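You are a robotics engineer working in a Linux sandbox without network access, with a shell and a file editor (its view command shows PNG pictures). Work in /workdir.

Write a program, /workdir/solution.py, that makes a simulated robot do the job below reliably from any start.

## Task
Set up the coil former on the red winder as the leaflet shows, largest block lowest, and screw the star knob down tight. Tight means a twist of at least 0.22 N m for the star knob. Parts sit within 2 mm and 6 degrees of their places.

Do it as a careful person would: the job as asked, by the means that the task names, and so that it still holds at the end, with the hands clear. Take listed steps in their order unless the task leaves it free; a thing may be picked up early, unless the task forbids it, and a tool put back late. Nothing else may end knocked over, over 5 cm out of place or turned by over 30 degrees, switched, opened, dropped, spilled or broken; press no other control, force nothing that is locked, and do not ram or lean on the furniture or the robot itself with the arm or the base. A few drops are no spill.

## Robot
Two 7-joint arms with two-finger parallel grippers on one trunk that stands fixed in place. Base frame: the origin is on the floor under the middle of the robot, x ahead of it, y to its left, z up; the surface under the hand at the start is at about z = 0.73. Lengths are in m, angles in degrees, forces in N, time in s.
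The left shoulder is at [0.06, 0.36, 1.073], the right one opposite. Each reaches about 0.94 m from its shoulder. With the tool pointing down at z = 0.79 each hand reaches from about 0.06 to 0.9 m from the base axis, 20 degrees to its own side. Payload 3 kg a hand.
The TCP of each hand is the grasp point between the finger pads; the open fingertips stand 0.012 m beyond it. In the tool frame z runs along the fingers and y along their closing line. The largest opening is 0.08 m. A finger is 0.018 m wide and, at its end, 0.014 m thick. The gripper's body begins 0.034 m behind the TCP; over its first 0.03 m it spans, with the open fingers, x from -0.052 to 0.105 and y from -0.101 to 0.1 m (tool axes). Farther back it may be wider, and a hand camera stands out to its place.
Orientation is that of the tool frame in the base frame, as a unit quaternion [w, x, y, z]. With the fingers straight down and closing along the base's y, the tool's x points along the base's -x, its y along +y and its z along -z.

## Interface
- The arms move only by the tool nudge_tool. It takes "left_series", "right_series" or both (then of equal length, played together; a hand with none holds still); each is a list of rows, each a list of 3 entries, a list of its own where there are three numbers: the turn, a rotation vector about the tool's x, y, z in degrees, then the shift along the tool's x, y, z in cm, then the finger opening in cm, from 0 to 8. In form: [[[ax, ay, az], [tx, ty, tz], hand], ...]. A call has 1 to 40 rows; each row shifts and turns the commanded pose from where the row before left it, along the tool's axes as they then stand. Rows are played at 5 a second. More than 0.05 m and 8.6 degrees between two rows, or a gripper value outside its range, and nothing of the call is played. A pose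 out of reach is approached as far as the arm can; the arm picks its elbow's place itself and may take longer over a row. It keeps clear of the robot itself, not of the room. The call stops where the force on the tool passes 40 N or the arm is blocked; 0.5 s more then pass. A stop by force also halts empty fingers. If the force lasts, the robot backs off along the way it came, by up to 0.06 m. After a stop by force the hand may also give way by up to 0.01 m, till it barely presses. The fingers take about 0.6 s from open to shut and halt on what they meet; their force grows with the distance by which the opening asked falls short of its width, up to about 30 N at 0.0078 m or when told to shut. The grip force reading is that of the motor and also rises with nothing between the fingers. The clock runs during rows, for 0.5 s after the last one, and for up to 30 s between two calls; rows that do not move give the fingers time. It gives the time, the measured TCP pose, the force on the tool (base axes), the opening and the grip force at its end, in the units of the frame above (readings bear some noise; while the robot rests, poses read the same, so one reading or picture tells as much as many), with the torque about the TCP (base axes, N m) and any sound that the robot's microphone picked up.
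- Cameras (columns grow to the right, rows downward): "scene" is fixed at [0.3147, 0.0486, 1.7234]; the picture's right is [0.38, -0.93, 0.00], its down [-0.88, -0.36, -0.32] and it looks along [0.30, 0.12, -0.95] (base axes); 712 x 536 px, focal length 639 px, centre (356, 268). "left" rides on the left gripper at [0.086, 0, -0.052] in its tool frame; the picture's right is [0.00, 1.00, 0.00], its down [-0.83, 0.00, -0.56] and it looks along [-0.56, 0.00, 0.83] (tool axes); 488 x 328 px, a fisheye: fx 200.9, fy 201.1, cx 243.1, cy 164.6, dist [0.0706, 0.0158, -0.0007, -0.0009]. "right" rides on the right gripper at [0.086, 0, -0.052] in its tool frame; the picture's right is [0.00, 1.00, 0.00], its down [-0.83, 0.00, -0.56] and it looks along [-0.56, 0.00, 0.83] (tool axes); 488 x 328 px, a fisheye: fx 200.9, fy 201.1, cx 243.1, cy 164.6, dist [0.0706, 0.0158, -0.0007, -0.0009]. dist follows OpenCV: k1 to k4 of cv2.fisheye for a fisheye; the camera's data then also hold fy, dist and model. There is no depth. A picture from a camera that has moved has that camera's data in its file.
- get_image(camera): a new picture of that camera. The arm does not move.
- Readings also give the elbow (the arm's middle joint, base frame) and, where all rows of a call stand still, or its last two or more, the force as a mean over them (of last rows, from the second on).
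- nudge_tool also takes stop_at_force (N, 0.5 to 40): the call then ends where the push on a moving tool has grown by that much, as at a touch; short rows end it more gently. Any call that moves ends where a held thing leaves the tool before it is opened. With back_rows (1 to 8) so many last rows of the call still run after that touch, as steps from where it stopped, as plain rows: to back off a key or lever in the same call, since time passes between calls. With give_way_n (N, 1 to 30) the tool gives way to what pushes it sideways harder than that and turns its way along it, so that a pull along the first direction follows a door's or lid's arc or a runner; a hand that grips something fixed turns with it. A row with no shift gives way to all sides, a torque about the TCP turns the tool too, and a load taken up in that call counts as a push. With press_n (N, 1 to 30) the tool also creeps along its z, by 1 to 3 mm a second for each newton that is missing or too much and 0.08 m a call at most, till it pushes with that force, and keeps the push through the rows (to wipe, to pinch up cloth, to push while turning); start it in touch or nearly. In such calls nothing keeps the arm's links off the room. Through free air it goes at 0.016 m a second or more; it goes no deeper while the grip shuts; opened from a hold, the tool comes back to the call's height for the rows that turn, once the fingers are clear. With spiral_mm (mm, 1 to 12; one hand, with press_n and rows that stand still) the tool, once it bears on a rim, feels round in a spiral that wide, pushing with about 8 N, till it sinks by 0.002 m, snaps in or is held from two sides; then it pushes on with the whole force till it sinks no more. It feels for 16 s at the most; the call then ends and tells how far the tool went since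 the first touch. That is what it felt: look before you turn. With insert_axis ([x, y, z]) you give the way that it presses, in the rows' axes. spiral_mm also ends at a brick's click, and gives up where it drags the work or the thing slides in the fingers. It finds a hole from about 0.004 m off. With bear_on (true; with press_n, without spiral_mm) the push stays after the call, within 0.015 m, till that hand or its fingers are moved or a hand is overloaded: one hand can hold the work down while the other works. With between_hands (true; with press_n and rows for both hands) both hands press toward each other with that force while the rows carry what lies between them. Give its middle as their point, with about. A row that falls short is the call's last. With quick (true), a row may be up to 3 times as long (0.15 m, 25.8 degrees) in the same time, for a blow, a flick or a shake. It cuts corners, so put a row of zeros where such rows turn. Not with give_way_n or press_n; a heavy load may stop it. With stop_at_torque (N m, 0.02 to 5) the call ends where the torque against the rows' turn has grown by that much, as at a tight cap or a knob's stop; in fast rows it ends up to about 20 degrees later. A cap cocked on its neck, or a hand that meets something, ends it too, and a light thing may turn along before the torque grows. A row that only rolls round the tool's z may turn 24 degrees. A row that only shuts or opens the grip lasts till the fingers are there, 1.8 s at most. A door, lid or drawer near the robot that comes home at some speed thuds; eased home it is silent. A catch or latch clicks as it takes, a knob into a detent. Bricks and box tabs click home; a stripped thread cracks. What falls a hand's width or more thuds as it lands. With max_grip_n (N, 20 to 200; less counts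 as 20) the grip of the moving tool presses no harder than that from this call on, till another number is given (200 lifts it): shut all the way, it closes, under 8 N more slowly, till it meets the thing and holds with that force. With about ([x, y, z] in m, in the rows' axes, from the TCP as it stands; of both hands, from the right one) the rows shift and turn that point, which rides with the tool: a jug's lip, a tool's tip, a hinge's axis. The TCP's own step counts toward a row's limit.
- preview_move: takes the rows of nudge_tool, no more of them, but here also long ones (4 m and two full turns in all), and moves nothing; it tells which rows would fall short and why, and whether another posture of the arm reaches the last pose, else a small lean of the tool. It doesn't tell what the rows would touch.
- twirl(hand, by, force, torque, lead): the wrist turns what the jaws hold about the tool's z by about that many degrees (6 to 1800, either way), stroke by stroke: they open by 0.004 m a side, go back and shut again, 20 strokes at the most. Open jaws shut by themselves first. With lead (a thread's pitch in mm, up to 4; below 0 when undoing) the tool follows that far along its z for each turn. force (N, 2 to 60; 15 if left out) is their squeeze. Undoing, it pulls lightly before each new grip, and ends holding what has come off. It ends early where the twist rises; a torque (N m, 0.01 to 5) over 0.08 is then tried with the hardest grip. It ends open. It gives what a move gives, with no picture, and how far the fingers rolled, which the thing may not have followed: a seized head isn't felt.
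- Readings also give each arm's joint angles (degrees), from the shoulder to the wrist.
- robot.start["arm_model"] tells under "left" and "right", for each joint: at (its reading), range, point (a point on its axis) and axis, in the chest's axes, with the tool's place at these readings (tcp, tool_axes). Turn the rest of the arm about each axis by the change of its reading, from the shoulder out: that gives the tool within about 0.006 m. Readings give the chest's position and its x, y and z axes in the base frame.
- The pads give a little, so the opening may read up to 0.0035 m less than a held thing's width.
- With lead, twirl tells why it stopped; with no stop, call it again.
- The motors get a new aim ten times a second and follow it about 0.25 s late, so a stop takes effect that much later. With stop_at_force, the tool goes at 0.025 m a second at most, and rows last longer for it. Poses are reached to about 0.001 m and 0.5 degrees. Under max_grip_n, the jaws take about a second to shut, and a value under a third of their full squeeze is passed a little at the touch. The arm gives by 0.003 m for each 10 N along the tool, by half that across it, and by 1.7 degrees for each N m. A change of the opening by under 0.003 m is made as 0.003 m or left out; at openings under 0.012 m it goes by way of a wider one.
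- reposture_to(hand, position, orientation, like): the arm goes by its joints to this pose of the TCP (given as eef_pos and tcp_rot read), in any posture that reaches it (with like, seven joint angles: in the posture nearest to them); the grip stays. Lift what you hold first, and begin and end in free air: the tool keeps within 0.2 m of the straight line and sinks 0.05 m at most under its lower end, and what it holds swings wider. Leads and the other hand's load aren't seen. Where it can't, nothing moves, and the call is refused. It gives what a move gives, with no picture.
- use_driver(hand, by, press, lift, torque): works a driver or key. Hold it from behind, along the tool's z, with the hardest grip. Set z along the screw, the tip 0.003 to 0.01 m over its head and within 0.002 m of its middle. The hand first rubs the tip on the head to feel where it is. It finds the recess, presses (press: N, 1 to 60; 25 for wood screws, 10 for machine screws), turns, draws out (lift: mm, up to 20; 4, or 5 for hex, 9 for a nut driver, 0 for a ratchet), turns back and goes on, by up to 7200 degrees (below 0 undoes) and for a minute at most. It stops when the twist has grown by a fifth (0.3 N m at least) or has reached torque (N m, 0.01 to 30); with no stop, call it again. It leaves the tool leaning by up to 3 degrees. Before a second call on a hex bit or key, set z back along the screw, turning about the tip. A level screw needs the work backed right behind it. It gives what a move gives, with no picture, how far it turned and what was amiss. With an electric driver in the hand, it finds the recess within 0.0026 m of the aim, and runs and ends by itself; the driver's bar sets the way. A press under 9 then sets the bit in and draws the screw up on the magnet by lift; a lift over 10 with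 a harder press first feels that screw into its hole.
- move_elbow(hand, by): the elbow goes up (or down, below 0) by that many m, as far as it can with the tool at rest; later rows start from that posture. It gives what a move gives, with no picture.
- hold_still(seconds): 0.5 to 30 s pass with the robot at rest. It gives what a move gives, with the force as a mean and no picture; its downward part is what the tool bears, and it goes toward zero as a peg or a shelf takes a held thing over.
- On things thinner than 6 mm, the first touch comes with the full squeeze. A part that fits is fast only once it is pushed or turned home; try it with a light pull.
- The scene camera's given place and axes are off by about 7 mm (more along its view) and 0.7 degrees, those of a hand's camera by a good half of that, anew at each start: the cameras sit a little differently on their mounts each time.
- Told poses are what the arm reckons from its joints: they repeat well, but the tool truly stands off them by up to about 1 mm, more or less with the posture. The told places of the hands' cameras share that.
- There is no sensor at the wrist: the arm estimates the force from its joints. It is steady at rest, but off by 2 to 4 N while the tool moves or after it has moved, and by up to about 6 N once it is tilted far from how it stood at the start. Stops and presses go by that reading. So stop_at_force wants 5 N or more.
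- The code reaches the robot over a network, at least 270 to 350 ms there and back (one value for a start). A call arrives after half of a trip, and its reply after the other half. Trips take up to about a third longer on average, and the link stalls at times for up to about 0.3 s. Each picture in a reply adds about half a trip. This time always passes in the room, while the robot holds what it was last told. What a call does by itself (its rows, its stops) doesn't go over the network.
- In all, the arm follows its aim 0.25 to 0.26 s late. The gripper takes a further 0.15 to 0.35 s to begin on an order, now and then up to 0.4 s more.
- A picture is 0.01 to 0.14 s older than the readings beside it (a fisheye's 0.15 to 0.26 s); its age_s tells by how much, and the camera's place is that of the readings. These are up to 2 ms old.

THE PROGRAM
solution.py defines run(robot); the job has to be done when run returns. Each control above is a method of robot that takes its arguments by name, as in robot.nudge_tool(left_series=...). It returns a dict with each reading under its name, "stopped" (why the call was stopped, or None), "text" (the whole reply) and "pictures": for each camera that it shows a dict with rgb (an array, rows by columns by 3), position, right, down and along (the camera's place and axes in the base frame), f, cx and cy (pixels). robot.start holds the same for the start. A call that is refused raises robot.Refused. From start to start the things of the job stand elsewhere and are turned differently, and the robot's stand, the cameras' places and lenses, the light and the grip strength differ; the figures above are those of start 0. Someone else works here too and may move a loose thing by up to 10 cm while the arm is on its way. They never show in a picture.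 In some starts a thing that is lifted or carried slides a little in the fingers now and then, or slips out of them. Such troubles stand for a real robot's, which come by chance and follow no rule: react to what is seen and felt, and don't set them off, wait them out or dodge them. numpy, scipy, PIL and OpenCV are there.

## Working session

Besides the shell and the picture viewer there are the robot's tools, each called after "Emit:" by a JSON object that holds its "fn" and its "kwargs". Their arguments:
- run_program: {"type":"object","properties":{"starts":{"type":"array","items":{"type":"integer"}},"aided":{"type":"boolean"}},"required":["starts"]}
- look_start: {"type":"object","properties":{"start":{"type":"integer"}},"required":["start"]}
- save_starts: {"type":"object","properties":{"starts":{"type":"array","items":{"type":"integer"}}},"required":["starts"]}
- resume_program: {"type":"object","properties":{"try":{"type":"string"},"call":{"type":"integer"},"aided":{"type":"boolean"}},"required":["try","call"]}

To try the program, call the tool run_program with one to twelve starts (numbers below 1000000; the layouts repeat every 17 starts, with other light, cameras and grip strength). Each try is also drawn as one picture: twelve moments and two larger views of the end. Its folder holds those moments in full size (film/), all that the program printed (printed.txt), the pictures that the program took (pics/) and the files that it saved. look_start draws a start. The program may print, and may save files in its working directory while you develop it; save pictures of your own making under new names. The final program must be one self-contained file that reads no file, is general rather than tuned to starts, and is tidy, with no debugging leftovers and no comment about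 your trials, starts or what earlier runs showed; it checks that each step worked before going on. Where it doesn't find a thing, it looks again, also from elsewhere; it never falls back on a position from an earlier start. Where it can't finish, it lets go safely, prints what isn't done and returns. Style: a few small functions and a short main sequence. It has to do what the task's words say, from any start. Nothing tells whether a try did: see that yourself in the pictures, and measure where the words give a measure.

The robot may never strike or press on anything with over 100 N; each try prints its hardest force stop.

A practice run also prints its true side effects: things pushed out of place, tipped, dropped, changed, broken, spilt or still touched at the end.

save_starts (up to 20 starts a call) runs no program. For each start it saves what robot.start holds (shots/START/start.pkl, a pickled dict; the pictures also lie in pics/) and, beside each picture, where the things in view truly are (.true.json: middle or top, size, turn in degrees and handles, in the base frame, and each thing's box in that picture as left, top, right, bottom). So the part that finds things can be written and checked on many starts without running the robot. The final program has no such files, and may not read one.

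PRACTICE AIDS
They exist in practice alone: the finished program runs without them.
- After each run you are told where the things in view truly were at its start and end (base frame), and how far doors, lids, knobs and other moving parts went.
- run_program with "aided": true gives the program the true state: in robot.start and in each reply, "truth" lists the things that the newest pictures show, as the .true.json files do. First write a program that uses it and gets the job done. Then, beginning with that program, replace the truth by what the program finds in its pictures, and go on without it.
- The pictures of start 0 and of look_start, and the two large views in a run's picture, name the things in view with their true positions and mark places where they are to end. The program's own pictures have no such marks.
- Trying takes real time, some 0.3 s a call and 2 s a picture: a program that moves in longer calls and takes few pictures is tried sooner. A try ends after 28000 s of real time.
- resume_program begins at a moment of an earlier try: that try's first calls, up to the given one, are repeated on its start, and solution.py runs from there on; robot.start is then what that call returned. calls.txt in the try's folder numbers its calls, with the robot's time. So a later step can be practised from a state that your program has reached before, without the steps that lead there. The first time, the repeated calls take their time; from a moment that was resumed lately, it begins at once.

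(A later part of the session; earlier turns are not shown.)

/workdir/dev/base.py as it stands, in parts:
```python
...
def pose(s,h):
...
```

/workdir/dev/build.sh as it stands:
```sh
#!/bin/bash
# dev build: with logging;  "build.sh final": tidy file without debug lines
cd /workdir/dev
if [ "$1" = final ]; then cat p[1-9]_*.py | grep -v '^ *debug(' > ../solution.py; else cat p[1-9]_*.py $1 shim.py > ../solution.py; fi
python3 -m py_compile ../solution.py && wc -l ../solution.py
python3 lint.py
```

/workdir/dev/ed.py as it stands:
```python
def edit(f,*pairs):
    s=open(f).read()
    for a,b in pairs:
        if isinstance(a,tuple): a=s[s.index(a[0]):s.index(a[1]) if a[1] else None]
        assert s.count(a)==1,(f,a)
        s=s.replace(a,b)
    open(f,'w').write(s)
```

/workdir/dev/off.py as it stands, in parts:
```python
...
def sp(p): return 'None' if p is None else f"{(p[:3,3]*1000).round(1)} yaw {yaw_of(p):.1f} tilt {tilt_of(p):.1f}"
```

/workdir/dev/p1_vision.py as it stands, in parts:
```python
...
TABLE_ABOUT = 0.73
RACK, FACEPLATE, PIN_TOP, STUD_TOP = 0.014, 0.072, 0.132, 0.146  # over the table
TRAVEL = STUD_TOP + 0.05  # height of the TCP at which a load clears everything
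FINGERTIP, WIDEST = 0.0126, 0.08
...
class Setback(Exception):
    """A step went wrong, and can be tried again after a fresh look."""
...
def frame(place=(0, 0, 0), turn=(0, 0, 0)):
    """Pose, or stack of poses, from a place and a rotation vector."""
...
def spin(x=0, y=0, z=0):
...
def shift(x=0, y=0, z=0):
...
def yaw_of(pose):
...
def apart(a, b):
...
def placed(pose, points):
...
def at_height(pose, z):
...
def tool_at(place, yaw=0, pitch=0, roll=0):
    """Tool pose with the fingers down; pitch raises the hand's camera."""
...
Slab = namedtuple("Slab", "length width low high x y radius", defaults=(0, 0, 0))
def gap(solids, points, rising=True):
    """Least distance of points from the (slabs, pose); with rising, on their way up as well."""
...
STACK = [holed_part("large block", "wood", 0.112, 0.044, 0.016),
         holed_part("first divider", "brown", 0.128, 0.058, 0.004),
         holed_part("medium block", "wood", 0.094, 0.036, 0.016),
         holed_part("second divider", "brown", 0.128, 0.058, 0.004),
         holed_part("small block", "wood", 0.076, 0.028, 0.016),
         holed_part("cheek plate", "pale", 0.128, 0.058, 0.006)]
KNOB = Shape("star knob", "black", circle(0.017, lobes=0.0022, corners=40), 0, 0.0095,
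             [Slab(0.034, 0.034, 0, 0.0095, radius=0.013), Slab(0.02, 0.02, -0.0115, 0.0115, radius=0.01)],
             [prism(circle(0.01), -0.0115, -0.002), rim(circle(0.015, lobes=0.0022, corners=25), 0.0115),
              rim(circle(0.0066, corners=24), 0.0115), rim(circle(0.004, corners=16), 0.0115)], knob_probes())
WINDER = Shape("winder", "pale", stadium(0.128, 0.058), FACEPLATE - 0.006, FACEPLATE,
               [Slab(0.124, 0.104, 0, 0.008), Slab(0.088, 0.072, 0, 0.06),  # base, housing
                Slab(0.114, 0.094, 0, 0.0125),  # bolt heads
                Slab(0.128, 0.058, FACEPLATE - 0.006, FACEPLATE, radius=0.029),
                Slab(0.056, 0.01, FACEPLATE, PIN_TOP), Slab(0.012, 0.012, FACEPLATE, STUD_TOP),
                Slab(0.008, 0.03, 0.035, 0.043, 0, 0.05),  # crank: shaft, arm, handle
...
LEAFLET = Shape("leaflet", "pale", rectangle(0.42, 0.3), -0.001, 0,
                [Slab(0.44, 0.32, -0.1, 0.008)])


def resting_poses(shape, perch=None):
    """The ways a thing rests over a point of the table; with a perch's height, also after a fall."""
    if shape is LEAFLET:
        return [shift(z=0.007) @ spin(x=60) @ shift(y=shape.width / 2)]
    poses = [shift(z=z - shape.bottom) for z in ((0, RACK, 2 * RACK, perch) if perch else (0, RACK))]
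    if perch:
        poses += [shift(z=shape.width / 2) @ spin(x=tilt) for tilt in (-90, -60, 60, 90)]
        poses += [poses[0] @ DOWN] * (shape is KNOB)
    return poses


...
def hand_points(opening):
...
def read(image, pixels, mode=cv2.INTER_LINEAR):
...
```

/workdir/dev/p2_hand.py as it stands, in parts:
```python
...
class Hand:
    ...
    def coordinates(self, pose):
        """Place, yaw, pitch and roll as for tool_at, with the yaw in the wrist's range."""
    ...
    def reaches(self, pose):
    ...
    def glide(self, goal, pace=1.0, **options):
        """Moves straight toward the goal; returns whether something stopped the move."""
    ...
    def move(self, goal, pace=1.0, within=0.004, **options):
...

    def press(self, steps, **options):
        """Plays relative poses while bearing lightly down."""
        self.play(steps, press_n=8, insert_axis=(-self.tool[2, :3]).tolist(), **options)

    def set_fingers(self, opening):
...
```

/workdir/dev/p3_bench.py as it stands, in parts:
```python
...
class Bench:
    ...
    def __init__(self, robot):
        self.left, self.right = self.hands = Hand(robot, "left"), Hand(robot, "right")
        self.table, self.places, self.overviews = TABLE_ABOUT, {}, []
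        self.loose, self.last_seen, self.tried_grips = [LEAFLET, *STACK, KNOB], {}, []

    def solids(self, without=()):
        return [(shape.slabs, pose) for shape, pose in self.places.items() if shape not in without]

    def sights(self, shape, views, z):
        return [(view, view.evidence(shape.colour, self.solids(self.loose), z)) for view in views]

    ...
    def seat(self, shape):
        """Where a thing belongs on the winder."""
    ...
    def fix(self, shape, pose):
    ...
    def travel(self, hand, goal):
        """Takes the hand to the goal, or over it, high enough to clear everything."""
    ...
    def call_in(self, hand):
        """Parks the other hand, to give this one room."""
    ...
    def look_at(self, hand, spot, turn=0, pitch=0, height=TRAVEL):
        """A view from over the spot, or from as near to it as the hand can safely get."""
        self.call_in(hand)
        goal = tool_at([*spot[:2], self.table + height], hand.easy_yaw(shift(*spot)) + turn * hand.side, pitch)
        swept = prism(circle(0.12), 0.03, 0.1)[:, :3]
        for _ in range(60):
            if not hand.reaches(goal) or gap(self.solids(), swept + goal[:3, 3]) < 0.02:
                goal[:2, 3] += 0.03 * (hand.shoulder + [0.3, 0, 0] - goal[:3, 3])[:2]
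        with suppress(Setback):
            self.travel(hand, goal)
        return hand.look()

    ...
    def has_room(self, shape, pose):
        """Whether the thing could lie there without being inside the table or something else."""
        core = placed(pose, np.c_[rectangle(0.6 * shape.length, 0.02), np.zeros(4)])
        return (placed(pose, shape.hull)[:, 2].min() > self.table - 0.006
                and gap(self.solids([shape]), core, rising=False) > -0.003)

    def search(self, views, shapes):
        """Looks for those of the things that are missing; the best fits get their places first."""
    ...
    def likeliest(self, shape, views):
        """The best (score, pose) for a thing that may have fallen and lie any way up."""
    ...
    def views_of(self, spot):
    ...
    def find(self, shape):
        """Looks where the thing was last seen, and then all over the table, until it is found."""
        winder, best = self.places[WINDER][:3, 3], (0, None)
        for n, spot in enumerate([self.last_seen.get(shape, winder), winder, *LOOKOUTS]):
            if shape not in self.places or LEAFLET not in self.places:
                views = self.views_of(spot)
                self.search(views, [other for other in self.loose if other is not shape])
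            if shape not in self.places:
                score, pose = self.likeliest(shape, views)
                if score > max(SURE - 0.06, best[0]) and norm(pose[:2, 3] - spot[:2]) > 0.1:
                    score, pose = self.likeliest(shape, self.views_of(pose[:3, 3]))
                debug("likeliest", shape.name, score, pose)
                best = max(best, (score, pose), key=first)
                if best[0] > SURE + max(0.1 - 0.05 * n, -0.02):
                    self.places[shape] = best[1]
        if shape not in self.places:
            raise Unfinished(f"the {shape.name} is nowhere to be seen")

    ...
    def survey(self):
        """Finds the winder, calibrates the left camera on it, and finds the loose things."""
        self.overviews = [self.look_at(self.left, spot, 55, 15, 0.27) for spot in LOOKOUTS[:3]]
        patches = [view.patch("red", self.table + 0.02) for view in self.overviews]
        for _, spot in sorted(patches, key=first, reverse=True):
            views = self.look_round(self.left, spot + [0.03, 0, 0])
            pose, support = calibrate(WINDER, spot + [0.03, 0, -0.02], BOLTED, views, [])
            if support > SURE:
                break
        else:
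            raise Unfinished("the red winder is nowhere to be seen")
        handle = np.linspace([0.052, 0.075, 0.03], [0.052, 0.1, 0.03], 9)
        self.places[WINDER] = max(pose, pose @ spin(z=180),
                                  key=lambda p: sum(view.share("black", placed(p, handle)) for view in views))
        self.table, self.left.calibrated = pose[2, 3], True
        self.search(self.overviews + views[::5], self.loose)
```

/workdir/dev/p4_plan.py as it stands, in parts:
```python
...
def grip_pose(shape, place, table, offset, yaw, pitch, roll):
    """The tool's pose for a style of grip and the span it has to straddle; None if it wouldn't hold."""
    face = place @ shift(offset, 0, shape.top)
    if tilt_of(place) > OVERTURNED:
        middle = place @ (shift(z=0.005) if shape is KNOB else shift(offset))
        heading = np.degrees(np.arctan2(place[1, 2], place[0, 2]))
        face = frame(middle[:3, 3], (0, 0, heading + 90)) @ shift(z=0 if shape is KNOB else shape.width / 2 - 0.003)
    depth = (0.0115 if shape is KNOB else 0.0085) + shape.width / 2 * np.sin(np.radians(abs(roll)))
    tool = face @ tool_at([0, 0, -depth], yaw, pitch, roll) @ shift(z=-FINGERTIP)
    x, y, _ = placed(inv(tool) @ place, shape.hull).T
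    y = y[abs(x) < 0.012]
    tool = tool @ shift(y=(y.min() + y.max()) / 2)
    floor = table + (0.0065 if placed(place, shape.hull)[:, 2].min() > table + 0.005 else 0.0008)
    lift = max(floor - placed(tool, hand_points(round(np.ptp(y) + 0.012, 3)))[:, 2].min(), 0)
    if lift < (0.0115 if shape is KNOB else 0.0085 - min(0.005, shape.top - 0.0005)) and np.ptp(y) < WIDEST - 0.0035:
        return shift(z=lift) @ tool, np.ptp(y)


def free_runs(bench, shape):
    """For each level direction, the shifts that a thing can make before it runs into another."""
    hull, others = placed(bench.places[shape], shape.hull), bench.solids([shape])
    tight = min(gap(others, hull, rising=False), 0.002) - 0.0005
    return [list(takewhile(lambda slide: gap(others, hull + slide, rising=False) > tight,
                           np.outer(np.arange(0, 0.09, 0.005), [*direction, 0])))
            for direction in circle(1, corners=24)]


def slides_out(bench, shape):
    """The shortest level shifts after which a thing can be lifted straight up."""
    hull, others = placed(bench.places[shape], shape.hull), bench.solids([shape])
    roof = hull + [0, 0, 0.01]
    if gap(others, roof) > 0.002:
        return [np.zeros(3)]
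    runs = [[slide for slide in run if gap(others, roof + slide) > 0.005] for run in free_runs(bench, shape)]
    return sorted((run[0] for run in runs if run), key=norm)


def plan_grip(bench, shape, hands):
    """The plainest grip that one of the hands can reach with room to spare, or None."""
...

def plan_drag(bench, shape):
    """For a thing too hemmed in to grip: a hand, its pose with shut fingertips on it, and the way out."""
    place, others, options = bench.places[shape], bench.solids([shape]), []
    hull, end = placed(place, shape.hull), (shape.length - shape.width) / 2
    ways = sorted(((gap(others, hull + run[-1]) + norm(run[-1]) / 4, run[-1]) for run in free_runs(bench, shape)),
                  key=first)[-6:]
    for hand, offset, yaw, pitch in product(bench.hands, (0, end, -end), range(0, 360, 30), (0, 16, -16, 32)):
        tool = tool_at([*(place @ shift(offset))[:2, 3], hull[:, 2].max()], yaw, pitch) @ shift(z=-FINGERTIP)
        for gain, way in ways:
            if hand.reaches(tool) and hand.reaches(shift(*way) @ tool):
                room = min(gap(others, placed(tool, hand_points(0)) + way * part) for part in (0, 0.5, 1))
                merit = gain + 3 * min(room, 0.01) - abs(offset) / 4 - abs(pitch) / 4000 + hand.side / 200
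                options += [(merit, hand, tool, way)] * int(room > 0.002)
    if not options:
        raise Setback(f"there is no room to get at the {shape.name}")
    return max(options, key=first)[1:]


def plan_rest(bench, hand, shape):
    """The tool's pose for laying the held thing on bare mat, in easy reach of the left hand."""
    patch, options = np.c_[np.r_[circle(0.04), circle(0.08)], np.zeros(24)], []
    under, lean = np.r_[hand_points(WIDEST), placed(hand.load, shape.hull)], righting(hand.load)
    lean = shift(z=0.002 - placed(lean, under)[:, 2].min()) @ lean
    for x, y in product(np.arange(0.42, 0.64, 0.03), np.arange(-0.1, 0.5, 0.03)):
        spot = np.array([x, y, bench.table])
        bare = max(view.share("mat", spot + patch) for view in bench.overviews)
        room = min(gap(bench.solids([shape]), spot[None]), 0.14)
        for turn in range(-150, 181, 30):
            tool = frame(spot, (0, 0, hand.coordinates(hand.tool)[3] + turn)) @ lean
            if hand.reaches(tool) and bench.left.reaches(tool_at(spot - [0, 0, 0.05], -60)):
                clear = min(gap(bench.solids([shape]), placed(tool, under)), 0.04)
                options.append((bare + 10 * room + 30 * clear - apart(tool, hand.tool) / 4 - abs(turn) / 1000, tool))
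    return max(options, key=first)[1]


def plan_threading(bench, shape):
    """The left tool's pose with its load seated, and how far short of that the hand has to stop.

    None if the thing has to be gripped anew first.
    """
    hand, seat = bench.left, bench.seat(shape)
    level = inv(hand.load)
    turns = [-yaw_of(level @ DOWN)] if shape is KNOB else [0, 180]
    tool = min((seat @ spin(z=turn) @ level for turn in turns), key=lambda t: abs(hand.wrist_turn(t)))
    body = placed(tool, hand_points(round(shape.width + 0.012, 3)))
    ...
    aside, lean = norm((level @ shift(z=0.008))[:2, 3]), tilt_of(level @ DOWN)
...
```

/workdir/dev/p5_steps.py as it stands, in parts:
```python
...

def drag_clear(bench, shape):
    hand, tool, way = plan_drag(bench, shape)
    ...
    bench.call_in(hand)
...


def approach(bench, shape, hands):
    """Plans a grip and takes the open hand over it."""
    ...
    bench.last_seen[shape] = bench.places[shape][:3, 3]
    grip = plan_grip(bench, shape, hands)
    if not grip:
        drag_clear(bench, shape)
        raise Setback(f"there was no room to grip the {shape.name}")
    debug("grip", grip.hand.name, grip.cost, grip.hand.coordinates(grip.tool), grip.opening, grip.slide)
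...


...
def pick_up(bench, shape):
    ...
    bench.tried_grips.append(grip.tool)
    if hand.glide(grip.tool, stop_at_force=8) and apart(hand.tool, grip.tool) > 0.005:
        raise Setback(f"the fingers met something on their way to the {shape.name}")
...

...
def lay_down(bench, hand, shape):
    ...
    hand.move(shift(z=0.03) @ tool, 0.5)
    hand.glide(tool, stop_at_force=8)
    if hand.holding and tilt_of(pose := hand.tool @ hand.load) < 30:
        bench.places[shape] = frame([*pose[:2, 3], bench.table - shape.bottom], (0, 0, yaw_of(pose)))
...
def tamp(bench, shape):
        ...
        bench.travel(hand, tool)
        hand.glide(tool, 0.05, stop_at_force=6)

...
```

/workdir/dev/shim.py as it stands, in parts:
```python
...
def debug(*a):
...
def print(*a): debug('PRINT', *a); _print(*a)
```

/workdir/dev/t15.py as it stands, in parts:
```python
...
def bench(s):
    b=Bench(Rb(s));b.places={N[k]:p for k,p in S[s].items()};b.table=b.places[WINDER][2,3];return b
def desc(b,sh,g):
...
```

```bash
cd /workdir/dev; mkdir -p old/v022; cp p*.py old/v022/; python3 - <<'E'
from ed import edit
import re
edit('p1_vision.py',("RACK, FACEPLATE, PIN_TOP","RIB, FACEPLATE, PIN_TOP"),("((0, RACK, 2 * RACK, perch) if perch else (0, RACK))","((0, RIB, 2 * RIB, perch) if perch else (0, RIB))"),
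("""                [Slab(0.44, 0.32, -0.1, 0.008)])
""","""                [Slab(0.44, 0.32, -0.1, 0.008)])
RACK = [Slab(0.1, 0.028, 0, RIB, 0, y) for y in (-0.09, 0, 0.09)]  # the ribs under the three plates
"""))
edit('p3_bench.py',
("""        self.table, self.places, self.overviews = TABLE_ABOUT, {}, []
""","""        self.table, self.places, self.rack, self.overviews = TABLE_ABOUT, {}, [], []
"""),
(("    def solids(self","    def sights("),'''    def fixtures(self):
        return [(shape.slabs, pose) for shape, pose in self.places.items() if shape not in self.loose]

    def obstacles(self, but=None):
        return self.rack + [(shape.slabs, pose) for shape, pose in self.places.items() if shape is not but]

'''),
("""        self.search(self.overviews + views[::5], self.loose)
""","""        self.search(self.overviews + views[::5], self.loose)
        plates = [self.places[shape] for shape in STACK[1::2] if shape in self.places]
        if sum(plate[2, 3] > self.table + RIB / 2 for plate in plates) == 3:
            yaw = np.unwrap([yaw_of(plate) for plate in plates], period=180).mean()
            self.rack = [(RACK, at_height(frame(np.mean(plates, 0)[:3, 3], (0, 0, yaw)), self.table))]
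"""))
for f in ('p3_bench.py','p4_plan.py','p5_steps.py'):
    s=open(f).read()
    s=re.sub(r'(self|bench)\.solids\((self|bench)\.loose\)',r'\1.fixtures()',s)
    s=s.replace('.solids([shape])','.obstacles(shape)').replace('.solids()','.obstacles()')
    open(f,'w').write(s)
edit('p4_plan.py',(("def free_runs","def slides_out"),'''def free_runs(bench, shape, slack=0.0005):
    """For each level direction, the shifts that a thing can make before it runs into another."""
    hull, others = placed(bench.places[shape], shape.hull), bench.obstacles(shape)
    tight = min(gap(others, hull, rising=False), 0.002) - slack
    return [list(takewhile(lambda slide: gap(others, hull + slide, rising=False) > tight,
                           np.outer(np.arange(0, 0.09, 0.005), spin(z=heading)[:3, 0])))
            for heading in yaw_of(bench.places[shape]) + np.arange(0, 360, 15)]


'''),("def plan_rest",'''def plan_push(bench, shape):
    """For a thing too hemmed in to grip: a hand, its pose with shut fingertips behind it, and the way out."""
    hull, others, options = placed(bench.places[shape], shape.hull), bench.obstacles(shape), []
    for run in (run for run in free_runs(bench, shape, 0.004) if len(run) > 5):
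        rear, way = hull[np.argsort(hull @ run[-1])[:8]], run[-1]
        tip = [*(rear.mean(0) - run[4])[:2], rear[:, 2].min() + 0.0025]
        gain = gap(others, (hull + way)[np.argsort(hull @ way)[len(hull) // 2:]]) + norm(way) / 4
        for hand, yaw, pitch in product(bench.hands, range(0, 360, 30), (0, 16, -16, 32)):
            tool = tool_at(tip, yaw, pitch) @ shift(0.009 * np.sign(pitch), 0, -FINGERTIP)
            if hand.reaches(tool) and hand.reaches(shift(*way) @ tool):
                room = min(gap(others, placed(tool, hand_points(0)) + slide) for slide in run[::-3] + run[:1])
                merit = gain + 3 * min(room, 0.01) - abs(pitch) / 1000 + hand.side / 100
                options += [(merit, hand, tool, way)] * int(room > 0.002)
    if not options:
        raise Setback(f"there is no room to get at the {shape.name}")
    return max(options, key=first)[1:]


def plan_rest'''))
E
python3 -c "
import numpy;print(numpy.__version__)
from off import *
for p in (0,16,-16,32):
    t=tool_at([0,0,0],0,p)@shift(0.009*np.sign(p),0,-FINGERTIP);print(p,placed(t,hand_points(0))[:,2].min())"
cat > t35.py <<'E'
from t15 import *
rng=np.random.default_rng(int(sys.argv[1]));n=0;cnt={}
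def withrack(s):
    b=bench(s);pl=[b.places[k] for k in STACK[1::2]]
    b.rack=[(RACK,at_height(frame(np.mean(pl,0)[:3,3],(0,0,np.unwrap([yaw_of(p) for p in pl],period=180).mean())),b.table))];return b
while n<60:
    s=rng.integers(17);k=rng.integers(7);b=withrack(s);A=[*STACK,KNOB];sh=A[k]
    for o in A[:k]: b.fix(o,b.seat(o))
    p=frame([*(b.places[WINDER][:2,3]+rng.uniform(-.15,.15,2)),b.table-sh.bottom],(0,0,rng.uniform(-180,0)))
    g=gap(b.obstacles(sh),placed(p,sh.hull),rising=False)
    if not 0<g<.02: continue
    b.places[sh]=p;n+=1;t=time.time()
    if plan_grip(b,sh,b.hands): r='grip'
    else:
        r='';t1=time.time()
        for f in (plan_push,plan_drag):
            try: h,tl,w=f(b,sh);r+=f.__name__[5:]
            except Setback: pass
        print(s,sh.name,sp(inv(b.places[WINDER])@p),r,round(t1-t,1),round(time.time()-t1,1))
    cnt[r]=cnt.get(r,0)+1
print(cnt)
E
(python3 t35.py 1 > a.txt & python3 t35.py 2 > b.txt; wait); cat a.txt b.txt
```

```text
2.3.5
0 -1.734723475976807e-18
16 -0.0001378186779084998
-16 -0.0001378186779084998
32 -0.0002649596321166042
12 star knob [-12.3  67.4  11.5] yaw -40.2 tilt 0.0  1.9 2.8
10 first divider [103.7 135.6   2. ] yaw 1.8 tilt 0.0 push 0.6 0.5
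9 second divider [ 119.1 -138.9    2. ] yaw 4.2 tilt 0.0 pushdrag 1.2 3.6
13 medium block [ 50.4 114.    8. ] yaw -6.9 tilt 0.0 push 2.4 1.4
2 second divider [ 13.5 102.3   2. ] yaw 18.3 tilt 0.0 pushdrag 1.0 1.4
10 second divider [-61.4 140.4   1.9] yaw 8.1 tilt 0.0 pushdrag 0.9 0.8
{'grip': 54, '': 1, 'push': 2, 'pushdrag': 3}
10 large block [65.  59.9  8. ] yaw -2.3 tilt 0.0  4.4 1.5
11 second divider [-19.1 149.1   2. ] yaw -54.5 tilt 0.0 pushdrag 0.8 0.6
{'grip': 58, '': 1, 'pushdrag': 1}
```

```bash
cd /workdir/dev; python3 - <<'E'
from ed import edit
edit('p4_plan.py',(("def plan_drag","def plan_push"),""))
edit('p2_hand.py',('''    def press(self''','''    def creep(self, goal):
        """Moves slowly toward the goal, up to a touch; returns whether it got about there."""
        self.glide(goal, 0.06, stop_at_force=8)
        return apart(self.tool, goal) < 0.005

    def press(self'''))
edit('p5_steps.py',(("def drag_clear","def approach"),'''def push_clear(bench, shape):
    hand, tool, way = plan_push(bench, shape)
    debug("push", hand.name, hand.coordinates(tool), way)
    bench.call_in(hand)
    hand.opening = 0
    bench.travel(hand, tool)
    hand.move(shift(z=0.03) @ tool, 0.5)
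    if hand.creep(tool):
        hand.creep(shift(*way) @ tool)
    bench.travel(hand, hand.tool)


'''),
("""    grip = plan_grip(bench, shape, hands)
    if not grip:
        drag_clear(bench, shape)
""","""    grip = len(bench.tried_grips) < 3 and plan_grip(bench, shape, hands)
    if not grip:
        bench.tried_grips.clear()
        push_clear(bench, shape)
"""),
("    if hand.glide(grip.tool, stop_at_force=8) and apart(hand.tool, grip.tool) > 0.005:","    if not hand.creep(grip.tool):"),
("""    hand.glide(tool, stop_at_force=8)
    if hand.holding""","""    hand.creep(tool)
    if hand.holding"""),
("        hand.glide(tool, 0.05, stop_at_force=6)","        hand.creep(tool)"))
edit('p3_bench.py',("""                    score, pose = self.likeliest(shape, self.views_of(pose[:3, 3]))
""","""                    glimpse, (score, pose) = pose, self.likeliest(shape, self.views_of(pose[:3, 3]))
                    score *= apart(pose, glimpse) < 0.25
"""))
E
grep -h -B4 -A3 "left the tool" ../runs/022_start19/debug.txt ../runs/022_start22/debug.txt | cut -c1-200
```

```text
96 likeliest first divider 0.841 (755.1 143.2 737.5 y-18.0 t12.6)
96 grip left 4.37 [0.766 0.14 0.747 -11.1 1.74 4.53] 0.07 [0 0 0]
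98 confirm first divider 0.79 (755.6 142.8 737.5 y-17.9 t12.6)
98 grip left 4.51 [0.767 0.139 0.747 -11 1.8 4.52] 0.07 [0 0 0]
104    t=274.5 nudge_tool: stopped in row 3 (left hand): the held thing left the tool; the commanded pose is now the measured one 
104 PRINT Trying again: stopped in row 3 (left hand): the held thing left the tool; the commanded pose is now the measured one.
112 likeliest first divider 0.898 (806.7 139.8 730.9 y-35.7 t0.0)
112 grip left 1.97 [0.807 0.14 0.742 -42.7 0.008 -0.015] 0.08 [0 0 0]
114 confirm first divider 0.881 (807.0 139.9 730.9 y-35.9 t0.0)
--
200 grip left 0.15 [0.627 0.448 0.742 -96.2 -0 -0] 0.078 [0 0 0]
202 confirm cheek plate 0.973 (626.9 446.8 731.5 y83.8 t0.0)
202 grip left 0.15 [0.627 0.447 0.742 -96.2 0.031 0] 0.078 [0 0 0]
209 load 0.781 (-1.3 -0.2 -10.3 y179.7 t0.6) was (-0.3 0.2 -10.6 y179.8 t0.2) 0.0571
210    t=536.9 nudge_tool: stopped in row 10 (left hand): the held thing left the tool; the commanded pose is now the measured one 
210 PRINT Trying again: stopped in row 10 (left hand): the held thing left the tool; the commanded pose is now the measured one.
223 likeliest cheek plate 0.992 (526.6 202.7 732.0 y-110.4 t0.0)
223 grip left 3.18 [0.527 0.206 0.744 -85.3 -16 0.006] 0.08 [0 0 0]
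225 confirm cheek plate 0.956 (526.8 202.6 731.8 y-110.3 t0.1)
```

```bash
cd /workdir; python3 - <<'E'
import re,glob
for f in sorted(glob.glob('runs/*/debug.txt')):
    out=[]
    for l in open(f):
        m=re.search(r'load \S+ \((\S+) (\S+) (\S+) y\S+ t(\S+)\) was \((\S+) (\S+) (\S+) y\S+ t(\S+)\) (\S+)',l)
        if m:
            v=list(map(float,m.groups()))
            if abs(v[2]-v[6])>1.6: out.append(f'{v[6]:.0f}>{v[2]:.0f}(w{v[8]*1000:.0f})')
        if 'left the tool' in l and 'PRINT' not in l: out.append('LOST')
    print(f.split('/')[1],' '.join(out))
E
```

```text
013_start34 
014_start35 -12>-15(w44) -6>-8(w57) -12>-14(w36) -12>-15(w28) -10>-8(w35) -10>-5(w35) -9>-3(w35)
014_start36 -18>-15(w36) -12>-16(w35) -10>-12(w28) -10>-7(w35) -10>-7(w35) -10>-7(w35)
014_start42 -12>-10(w27) -12>-9(w27) -10>-3(w35) -9>-6(w35) -9>-4(w35) -9>-6(w35) -10>-5(w35) -9>-3(w35) -10>-3(w35)
015_start42 
016_start37 
016_start38 
016_start39 -12>-16(w43) -10>-12(w58) LOST
016_start40 -13>-18(w36) -10>-14(w35)
016_start41 -13>-16(w28) -10>-12(w35)
016_start43 -7>-11(w57)
016_start44 -10>-13(w35)
016_start45 -8>-6(w35)
016_start46 
016_start47 -12>-8(w43) -12>-15(w43) -12>-14(w36)
016_start49 
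016_start50 -12>-9(w36) -7>-12(w57) -10>-17(w35) -10>-13(w35) -10>-11(w35) -8>-10(w35)
017_start17 
017_start19 
017_start21 -12>-15(w43)
017_start23 
017_start26 
017_start29 
018_start44 
019_start49 
020_start17 
020_start18 
020_start19 
020_start20 
020_start23 
020_start25 
021_start17 
021_start23 -9>-22(w43)
022_start17 
022_start18 -12>-18(w43) -12>-7(w75)
022_start19 LOST
022_start20 -12>-18(w35) -12>-15(w27) -8>-11(w57) -10>-17(w35) -17>-21(w34)
022_start22 -13>-18(w43) -13>-20(w27) LOST -13>-16(w58)
022_start25 
```

```bash
cd /workdir/dev; python3 t15.py > a.txt; python3 - <<'E'
from ed import edit
edit('p4_plan.py',("""    depth = (0.0115 if shape is KNOB else 0.0085) + shape.width / 2 * np.sin(np.radians(abs(roll)))
    tool = face @ tool_at([0, 0, -depth], yaw, pitch, roll) @ shift(z=-FINGERTIP)
""","""    depth = 0.0085 if shape is STACK[0] else 0.0115  # the stud keeps the palm from going far down
    tip = [0, 0, -depth - shape.width / 2 * np.sin(np.radians(abs(roll)))]
    tool = face @ tool_at(tip, yaw, pitch, roll) @ shift(z=-FINGERTIP)
"""),("(0.0065 if","(0.008 if"),
("lift < (0.0115 if shape is KNOB else 0.0085 - min(0.005, shape.top - 0.0005))","lift < depth - (shape is not KNOB) * min(0.005, shape.top - 0.0005)"))
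edit('t15.py',("b.table=b.places[WINDER][2,3];return b","""b.table=b.places[WINDER][2,3];pl=[b.places[k] for k in STACK[1::2]]
    b.rack=[(RACK,at_height(frame(np.mean(pl,0)[:3,3],(0,0,np.unwrap([yaw_of(p) for p in pl],period=180).mean())),b.table))];return b"""))
E
python3 t15.py > b.txt; paste -d'|' <(cut -c1-75 a.txt) /dev/null | head -50; echo; cat b.txt
```

```text
1414|

1414Traceback (most recent call last):
  File "/workdir/dev/t15.py", line 16, in <module>
    if g is None or g.cost>.3: print(s,sh.name,desc(b,sh,g),round(time.time()-t,1))
                                               ~~~~^^^^^^^^
  File "/workdir/dev/t15.py", line 8, in desc
    return f"{g.hand.name[0]} c{g.cost:.1f} off{rel[0,3]*1000:.0f} sk{(c[3]-yaw_of(b.places[sh])+90)%180-90:.0f} p{c[4]:.0f} r{c[5]:.0f} o{g.opening*1000:.0f} room{gap(b.solids([sh]),placed(g.tool,hand_points(g.opening)))*1000:.0f} sl{(g.slide[:2]*1000).round()}"
                                                                                                                                                                        ^^^^^^^^
AttributeError: 'Bench' object has no attribute 'solids'
Traceback (most recent call last):
  File "/workdir/dev/t15.py", line 17, in <module>
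    if g is None or g.cost>.3: print(s,sh.name,desc(b,sh,g),round(time.time()-t,1))
                                               ~~~~^^^^^^^^
  File "/workdir/dev/t15.py", line 9, in desc
    return f"{g.hand.name[0]} c{g.cost:.1f} off{rel[0,3]*1000:.0f} sk{(c[3]-yaw_of(b.places[sh])+90)%180-90:.0f} p{c[4]:.0f} r{c[5]:.0f} o{g.opening*1000:.0f} room{gap(b.solids([sh]),placed(g.tool,hand_points(g.opening)))*1000:.0f} sl{(g.slide[:2]*1000).round()}"
                                                                                                                                                                        ^^^^^^^^
AttributeError: 'Bench' object has no attribute 'solids'
```

```bash
cd /workdir/dev; sed -i 's/b.solids(\[sh\])/b.obstacles(sh)/' t15.py; cat > t15b.py <<'E'
from t15 import *
src=open('p4_plan.py').read()
for s in range(17):
    b=bench(s)
    for sh in [*STACK,KNOB]:
        if sh in b.places:
            o=[]
            for old in (1,0):
                exec(src.replace("0.0085 if shape is STACK[0]","0.0085 if shape is not KNOB") if old else src,plan_grip.__globals__)
                G=plan_grip.__globals__;g=G['plan_grip'](b,sh,b.hands);d=desc(b,sh,g)
                if g and g.hand is b.left:
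                    b.left.load=inv(g.tool)@b.places[sh];p=G['plan_threading'](b,sh);d+=f' sh{p[1]*1000:.0f}' if p else ' REGRIP'
                o.append(d)
            if g is None or g.cost>1 or s==0: print(s,sh.name[:8],' | '.join(o).replace('sl[0. 0.]',''))
        b.fix(sh,b.seat(sh))
E
python3 t15b.py
```

```text
0 large bl l c0.5 off0 sk0 p-0 r-0 o64 room8  sh23 | l c0.5 off0 sk0 p-0 r-0 o64 room8  sh23
0 first di l c0.1 off-0 sk0 p-0 r-0 o78 room9  sh19 | l c0.2 off0 sk-0 p-0 r-0 o78 room9  sh20
0 medium b l c0.0 off0 sk0 p0 r-0 o56 room11  sh3 | l c0.0 off0 sk0 p0 r-0 o56 room11  sh6
0 second d l c0.1 off0 sk0 p-0 r0 o78 room16  sh0 | l c0.1 off0 sk-0 p-0 r0 o78 room15  sh1
0 small bl l c0.3 off-0 sk0 p0 r0 o48 room11  sh0 | l c0.4 off-0 sk0 p0 r0 o48 room8  sh0
0 cheek pl l c0.5 off0 sk7 p-0 r0 o80 room15  sh0 | l c0.5 off-0 sk7 p-0 r0 o80 room15  sh0
0 star kno l c0.0 off-1 sk-54 p-0 r-0 o55 room73  sh0 | l c0.0 off-1 sk-54 p-0 r-0 o55 room73  sh0
1 large bl l c6.7 off-11 sk35 p8 r-0 o80 room2  sh25 | l c6.7 off-11 sk35 p8 r-0 o80 room2  sh25
1 first di l c2.7 off0 sk0 p-0 r-0 o68 room2  sh19 | l c2.7 off0 sk0 p-0 r-0 o68 room2  sh20
1 small bl l c7.3 off-0 sk-90 p-24 r0 o80 room4  sh17 | l c7.8 off0 sk-90 p-24 r4 o80 room5  sh18
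1 star kno l c1.8 off-1 sk54 p-24 r0 o55 room9  REGRIP | l c1.8 off-1 sk54 p-24 r0 o55 room9  REGRIP
2 large bl r c2.0 off-0 sk0 p0 r0 o64 room41  | r c2.0 off-0 sk0 p0 r0 o64 room41 
2 first di l c1.8 off-0 sk-0 p-0 r-0 o68 room5  sh19 | l c1.8 off0 sk-0 p-0 r-0 o68 room5  sh20
2 medium b r c4.8 off19 sk7 p-16 r0 o59 room8 sl[ -5. -55.] | r c4.8 off19 sk7 p-16 r0 o58 room8 sl[ -5. -55.]
2 cheek pl l c4.1 off0 sk-14 p24 r-4 o80 room7  sh0 | l c4.3 off1 sk-25 p16 r-4 o80 room10  sh0
2 star kno l c1.3 off0 sk-18 p-16 r0 o55 room9  REGRIP | l c1.3 off0 sk-18 p-16 r0 o55 room9  REGRIP
3 medium b l c4.2 off0 sk-14 p-24 r0 o54 room6  sh2 | l c4.5 off10 sk7 p32 r-0 o60 room5  REGRIP
3 cheek pl l c3.8 off0 sk-25 p24 r0 o80 room13  sh0 | l c4.3 off1 sk-25 p16 r-4 o80 room13  sh0
4 first di l c2.1 off0 sk-0 p0 r-0 o68 room4  sh19 | l c2.1 off-0 sk0 p0 r-0 o68 room4  sh20
4 medium b l c1.1 off-0 sk7 p8 r-0 o59 room12  sh3 | l c1.1 off0 sk7 p8 r-0 o59 room12  sh6
4 small bl r c2.0 off0 sk0 p0 r-0 o48 room120  | r c2.0 off0 sk0 p0 r-0 o48 room118 
5 small bl l c1.1 off0 sk0 p-16 r0 o48 room71  sh0 | l c1.1 off-0 sk0 p-16 r0 o48 room69  sh1
5 cheek pl l c2.2 off-12 sk7 p-16 r0 o80 room11  REGRIP | l c2.2 off-12 sk7 p-16 r0 o80 room11  REGRIP
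5 star kno l c3.3 off0 sk18 p8 r4 o56 room4 sl[ 2. 10.] REGRIP | l c3.3 off0 sk18 p8 r4 o56 room4 sl[ 2. 10.] REGRIP
6 large bl r c5.9 off34 sk14 p-0 r0 o67 room7 sl[25.  1.] | r c5.9 off34 sk14 p-0 r0 o67 room7 sl[25.  1.]
7 medium b l c2.1 off-0 sk7 p24 r-0 o60 room10  sh2 | l c2.1 off0 sk7 p24 r-0 o60 room10  sh5
7 small bl l c1.4 off0 sk7 p-16 r0 o51 room10  sh0 | l c1.6 off-0 sk14 p-8 r0 o54 room9  sh0
8 cheek pl l c5.0 off12 sk-25 p32 r0 o80 room12  REGRIP | l c5.5 off13 sk-25 p24 r-4 o80 room10  REGRIP
9 second d l c1.5 off0 sk0 p-0 r-0 o68 room6  sh0 | l c1.5 off0 sk0 p-0 r-0 o68 room6  sh0
10 first di l c2.0 off0 sk0 p-0 r-0 o68 room4  sh19 | l c2.0 off0 sk0 p-0 r-0 o68 room4  sh20
10 medium b l c2.1 off0 sk0 p-0 r-8 o58 room23  sh4 | l c2.1 off0 sk0 p-0 r-8 o58 room23  sh4
10 cheek pl l c3.2 off0 sk-14 p16 r-4 o80 room13  sh0 | l c3.2 off1 sk-14 p16 r-4 o80 room13  sh0
11 large bl l c3.2 off0 sk-25 p16 r0 o80 room11  sh24 | l c3.2 off0 sk-25 p16 r0 o80 room11  sh24
11 small bl r c2.2 off0 sk0 p0 r0 o48 room99  | r c2.2 off-0 sk0 p0 r0 o48 room98 
11 cheek pl l c1.0 off-0 sk0 p-8 r0 o78 room8  sh0 | l c1.1 off0 sk-0 p-0 r-4 o78 room11  sh0
11 star kno l c1.2 off-1 sk-54 p0 r-4 o56 room13  REGRIP | l c1.2 off-1 sk-54 p0 r-4 o56 room13  REGRIP
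12 large bl l c1.8 off-11 sk-7 p-8 r0 o67 room12  sh25 | l c1.8 off-11 sk-7 p-8 r0 o67 room12  sh25
12 first di l c3.3 off0 sk0 p-0 r-0 o63 room3  sh19 | l c3.3 off0 sk0 p-0 r-0 o63 room3  sh21
12 medium b l c2.5 off0 sk-14 p24 r-0 o64 room13  sh2 | l c2.5 off0 sk-14 p24 r-0 o64 room13  sh5
13 first di l c1.2 off0 sk0 p-0 r-0 o68 room7  sh19 | l c1.2 off0 sk0 p-0 r-0 o68 room7  sh21
13 medium b l c2.5 off29 sk0 p8 r-0 o56 room9  REGRIP | l c2.5 off29 sk0 p8 r-0 o56 room9  REGRIP
14 first di l c1.0 off0 sk0 p-0 r-0 o68 room8  sh19 | l c1.0 off0 sk0 p-0 r-0 o68 room8  sh20
14 cheek pl l c1.2 off0 sk-0 p-0 r-4 o78 room9  sh0 | l c1.3 off0 sk-0 p-0 r-4 o78 room8  sh0
15 large bl l c1.2 off-0 sk14 p-0 r0 o71 room8  sh23 | l c1.2 off-0 sk14 p-0 r0 o71 room8  sh23
15 first di l c1.0 off0 sk-0 p-0 r-0 o68 room8  sh19 | l c1.1 off0 sk-0 p-0 r-0 o68 room8  sh20
15 small bl r c2.7 off-0 sk-0 p-8 r-0 o48 room21  | r c2.7 off-0 sk-0 p-8 r-0 o48 room19 
15 cheek pl l c2.5 off0 sk0 p-0 r-4 o78 room4  sh0 | l c2.6 off0 sk0 p-0 r-4 o78 room4  sh0
16 first di l c1.8 off0 sk0 p-0 r-0 o68 room5  sh19 | l c1.8 off0 sk0 p-0 r-0 o68 room5  sh20
16 medium b l c1.5 off0 sk-0 p-24 r-0 o56 room52  sh2 | l c1.5 off0 sk-0 p-24 r-0 o56 room52  sh5
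```

```bash
cd /workdir/dev; cat > drops2.py <<'E'


# ---- recovery test: lets each plate fall back somewhere on the rack
_rng = np.random.default_rng(); _done = set()
_pick = pick_up
def pick_up(bench, shape):
    place = bench.places[shape]
    out = _pick(bench, shape)
    if shape in STACK[1::2] and shape not in _done and out:
        _done.add(shape); h = bench.left
        off = [_rng.choice([-1, 1]) * _rng.uniform(.018, .05), _rng.uniform(-.015, .015), .02]
        if shape is STACK[5]: off[0] = -abs(off[0])
        h.move(shift(*off) @ place @ spin(z=_rng.normal(0, 4)) @ inv(h.load), .5)
        h.set_fingers(.08); h.load = None; bench.travel(h, h.tool)
        print("DROP", shape.name, np.round(off, 3))
        raise Setback("test drop")
    return out
E
./build.sh drops2.py
```

```text
1183 ../solution.py
unused [] long []
```

Emit:
{"fn": "run_program", "kwargs": {"starts": [17,22,24,25,26,29], "aided": true}}

```text
start 17: the program ran to its end; ended at 937 s after 291 calls; force stops 0; side effects: none; picture: runs/023_start17/film.png
truly, at the start (base frame, m): large former block middle [0.525, 0.168, 0.738], turned 59.0 degrees; divider plate middle [0.585, 0.407, 0.746], turned -93.0 degrees; medium former block middle [0.611, -0.022, 0.738], turned 86.0 degrees; divider plate middle [0.68, 0.41, 0.746], turned -90.0 degrees; small former block middle [0.768, 0.176, 0.738], turned 43.0 degrees; cheek plate middle [0.77, 0.41, 0.747], turned -90.0 degrees; star knob middle [0.691, -0.051, 0.741], turned 172.0 degrees
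truly, at the end (base frame, m): large former block middle [0.63, 0.22, 0.81], turned -91.0 degrees; divider plate middle [0.63, 0.22, 0.84], turned -90.0 degrees; medium former block middle [0.63, 0.22, 0.83], turned 89.0 degrees; divider plate middle [0.63, 0.22, 0.82], turned -91.0 degrees; small former block middle [0.63, 0.22, 0.85], turned -90.0 degrees; cheek plate middle [0.63, 0.221, 0.861], turned -91.0 degrees; star knob middle [0.63, 0.22, 0.875], turned 114.0 degrees
DROP first divider [ 0.028 -0.007  0.02 ]
Trying again: test drop.
Trying again: there was no room to grip the first divider.
DROP second divider [ 0.028 -0.001  0.02 ]
Trying again: test drop.
Trying again: there was no room to grip the second divider.
DROP cheek plate [-0.048 -0.005  0.02 ]
Trying again: test drop.
Trying again: there was no room to grip the cheek plate.
The star knob takes a twist of 0.62 N m.
calls 291 real 995 cpu 92

start 22: the program ran to its end; ended at 438 s after 167 calls; force stops 0; side effects: fo divider0 on the floor; picture: runs/023_start22/film.png
truly, at the start (base frame, m): large former block middle [0.675, -0.056, 0.738], turned -107.0 degrees; divider plate middle [0.59, 0.31, 0.746], turned -90.0 degrees; medium former block middle [0.502, 0.076, 0.738], turned 2.0 degrees; divider plate middle [0.686, 0.312, 0.746], turned -88.0 degrees; small former block middle [0.657, -0.21, 0.738], turned 116.0 degrees; cheek plate middle [0.77, 0.31, 0.747], turned -90.0 degrees; star knob middle [0.747, 0.083, 0.742], turned -71.0 degrees
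truly, at the end (base frame, m): large former block middle [0.63, 0.12, 0.81], turned -90.0 degrees; medium former block middle [0.63, 0.12, 0.83], turned -90.0 degrees; divider plate middle [0.63, 0.12, 0.82], turned -90.0 degrees; small former block middle [0.657, -0.21, 0.738], turned 116.0 degrees; cheek plate middle [0.77, 0.31, 0.747], turned -90.0 degrees; star knob middle [0.747, 0.083, 0.742], turned -71.0 degrees
DROP first divider [ 0.04  -0.007  0.02 ]
Trying again: test drop.
Not done: the second divider is nowhere to be seen. Not on the winder: second divider, small block, cheek plate, star knob.
calls 167 real 358 cpu 53

start 24: the program ran to its end; ended at 1107 s after 352 calls; force stops 0; side effects: none; picture: runs/023_start24/film.png
truly, at the start (base frame, m): large former block middle [0.779, 0.272, 0.738], turned -171.0 degrees; divider plate middle [0.59, 0.46, 0.746], turned -90.0 degrees; medium former block middle [0.677, 0.134, 0.738], turned 39.0 degrees; divider plate middle [0.68, 0.46, 0.746], turned -90.0 degrees; small former block middle [0.774, 0.022, 0.738], turned -65.0 degrees; cheek plate middle [0.764, 0.469, 0.747], turned -90.0 degrees; star knob middle [0.646, 0.024, 0.741], turned -68.0 degrees
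truly, at the end (base frame, m): large former block middle [0.63, 0.27, 0.81], turned 90.0 degrees; divider plate middle [0.63, 0.27, 0.84], turned -90.0 degrees; medium former block middle [0.63, 0.27, 0.83], turned 90.0 degrees; divider plate middle [0.63, 0.27, 0.82], turned -90.0 degrees; small former block middle [0.63, 0.27, 0.85], turned -90.0 degrees; cheek plate middle [0.63, 0.27, 0.861], turned -90.0 degrees; star knob middle [0.63, 0.27, 0.875], turned -136.0 degrees
DROP first divider [-0.032  0.005  0.02 ]
Trying again: test drop.
Trying again: there was no room to grip the first divider.
Trying again: the fingers met something on their way to the first divider.
Trying again: the fingers met something on their way to the first divider.
Trying again: the fingers met something on their way to the first divider.
Trying again: there was no room to grip the first divider.
Trying again: there was no room to grip the first divider.
DROP second divider [-0.037  0.001  0.02 ]
Trying again: test drop.
Trying again: there was no room to grip the second divider.
Trying again: there was no room to grip the second divider.
DROP cheek plate [-0.034  0.011  0.02 ]
Trying again: test drop.
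Trying again: there was no room to grip the cheek plate.
The star knob takes a twist of 0.42 N m.
calls 352 real 1000 cpu 125

start 25: the program ran to its end; ended at 491 s after 188 calls; force stops 0; side effects: none; picture: runs/023_start25/film.png
truly, at the start (base frame, m): large former block middle [0.586, 0.342, 0.738], turned 33.0 degrees; divider plate middle [0.69, 0.46, 0.746], turned -90.0 degrees; medium former block middle [0.648, -0.014, 0.738], turned 15.0 degrees; divider plate middle [0.78, 0.453, 0.746], turned -86.0 degrees; small former block middle [0.673, 0.111, 0.738], turned -142.0 degrees; cheek plate middle [0.877, 0.468, 0.747], turned -89.0 degrees; star knob middle [0.569, 0.231, 0.741], turned -166.0 degrees
truly, at the end (base frame, m): large former block middle [0.73, 0.27, 0.81], turned -91.0 degrees; divider plate middle [0.724, 0.447, 0.742], turned -90.0 degrees; medium former block middle [0.648, -0.014, 0.738], turned 15.0 degrees; divider plate middle [0.78, 0.453, 0.746], turned -86.0 degrees; small former block middle [0.673, 0.111, 0.738], turned -142.0 degrees; cheek plate middle [0.877, 0.468, 0.747], turned -89.0 degrees; star knob middle [0.569, 0.231, 0.741], turned -166.0 degrees
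DROP first divider [ 0.033 -0.014  0.02 ]
Trying again: test drop.
Trying again: the fingers met something on their way to the first divider.
Trying again: the fingers met something on their way to the first divider.
Trying again: the fingers met something on their way to the first divider.
Trying again: there was no room to grip the first divider.
Trying again: the fingers met something on their way to the first divider.
Trying again: the fingers met something on their way to the first divider.
Trying again: the fingers met something on their way to the first divider.
Trying again: there was no room to grip the first divider.
Trying again: the fingers met something on their way to the first divider.
Trying again: the fingers met something on their way to the first divider.
Trying again: the fingers met something on their way to the first divider.
Not done: the first divider could not be seated. Not on the winder: first divider, medium block, second divider, small block, cheek plate, star knob.
calls 188 real 351 cpu 72

start 26: the program ran to its end; ended at 956 s after 309 calls; force stops 0; side effects: none; picture: runs/023_start26/film.png
truly, at the start (base frame, m): large former block middle [0.611, -0.209, 0.738], turned -77.0 degrees; divider plate middle [0.59, 0.31, 0.746], turned -90.0 degrees; medium former block middle [0.746, 0.057, 0.738], turned 113.0 degrees; divider plate middle [0.689, 0.315, 0.746], turned -91.0 degrees; small former block middle [0.688, -0.061, 0.738], turned 126.0 degrees; cheek plate middle [0.77, 0.31, 0.747], turned -90.0 degrees; star knob middle [0.477, 0.01, 0.741], turned -178.0 degrees
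truly, at the end (base frame, m): large former block middle [0.63, 0.12, 0.81], turned -90.0 degrees; divider plate middle [0.63, 0.12, 0.82], turned -90.0 degrees; medium former block middle [0.63, 0.12, 0.83], turned 90.0 degrees; divider plate middle [0.63, 0.12, 0.84], turned -90.0 degrees; small former block middle [0.63, 0.12, 0.85], turned 90.0 degrees; cheek plate middle [0.63, 0.12, 0.861], turned -89.0 degrees; star knob middle [0.63, 0.12, 0.875], turned 105.0 degrees
DROP first divider [ 0.025 -0.011  0.02 ]
Trying again: test drop.
Trying again: there was no room to grip the first divider.
Trying again: the second divider is no longer where it was.
Trying again: there was no room to grip the second divider.
DROP second divider [0.024 0.005 0.02 ]
Trying again: test drop.
DROP cheek plate [-0.023 -0.013  0.02 ]
Trying again: test drop.
The star knob takes a twist of 0.54 N m.
calls 309 real 1004 cpu 89

start 29: the program ran to its end; ended at 1362 s after 462 calls; force stops 1, the hardest at 42 N; side effects: none; picture: runs/023_start29/film.png
truly, at the start (base frame, m): large former block middle [0.806, 0.086, 0.738], turned -165.0 degrees; divider plate middle [0.643, 0.37, 0.746], turned -89.0 degrees; medium former block middle [0.586, 0.05, 0.738], turned -51.0 degrees; divider plate middle [0.722, 0.362, 0.746], turned -86.0 degrees; small former block middle [0.538, -0.143, 0.738], turned 37.0 degrees; cheek plate middle [0.813, 0.36, 0.747], turned -87.0 degrees; star knob middle [0.581, 0.154, 0.741], turned -149.0 degrees
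truly, at the end (base frame, m): large former block middle [0.68, 0.17, 0.81], turned 89.0 degrees; divider plate middle [0.68, 0.17, 0.84], turned -90.0 degrees; medium former block middle [0.68, 0.17, 0.83], turned -90.0 degrees; divider plate middle [0.68, 0.17, 0.82], turned -90.0 degrees; small former block middle [0.68, 0.17, 0.85], turned 90.0 degrees; cheek plate middle [0.68, 0.17, 0.861], turned -90.0 degrees; star knob middle [0.68, 0.17, 0.875], turned 155.0 degrees
DROP first divider [-0.032 -0.001  0.02 ]
Trying again: test drop.
Trying again: there was no room to grip the first divider.
DROP second divider [ 0.047 -0.004  0.02 ]
Trying again: test drop.
Trying again: the fingers met something on their way to the second divider.
Trying again: stopped in row 3 (left hand): the force on the tool passed its limit at 42 N (the readings are from after the stop); the commanded pose is now the measured one.
Trying again: stopped in row 4 (left hand): the held thing left the tool; the commanded pose is now the measured one.
DROP cheek plate [-0.031 -0.006  0.02 ]
Trying again: test drop.
Trying again: the fingers met something on their way to the cheek plate.
Trying again: there was no room to grip the cheek plate.
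Trying again: stopped in row 4 (left hand): the held thing left the tool; the commanded pose is now the measured one.
Trying again: the star knob has been moved.
The star knob takes a twist of 0.42 N m.
calls 462 real 1279 cpu 189
```

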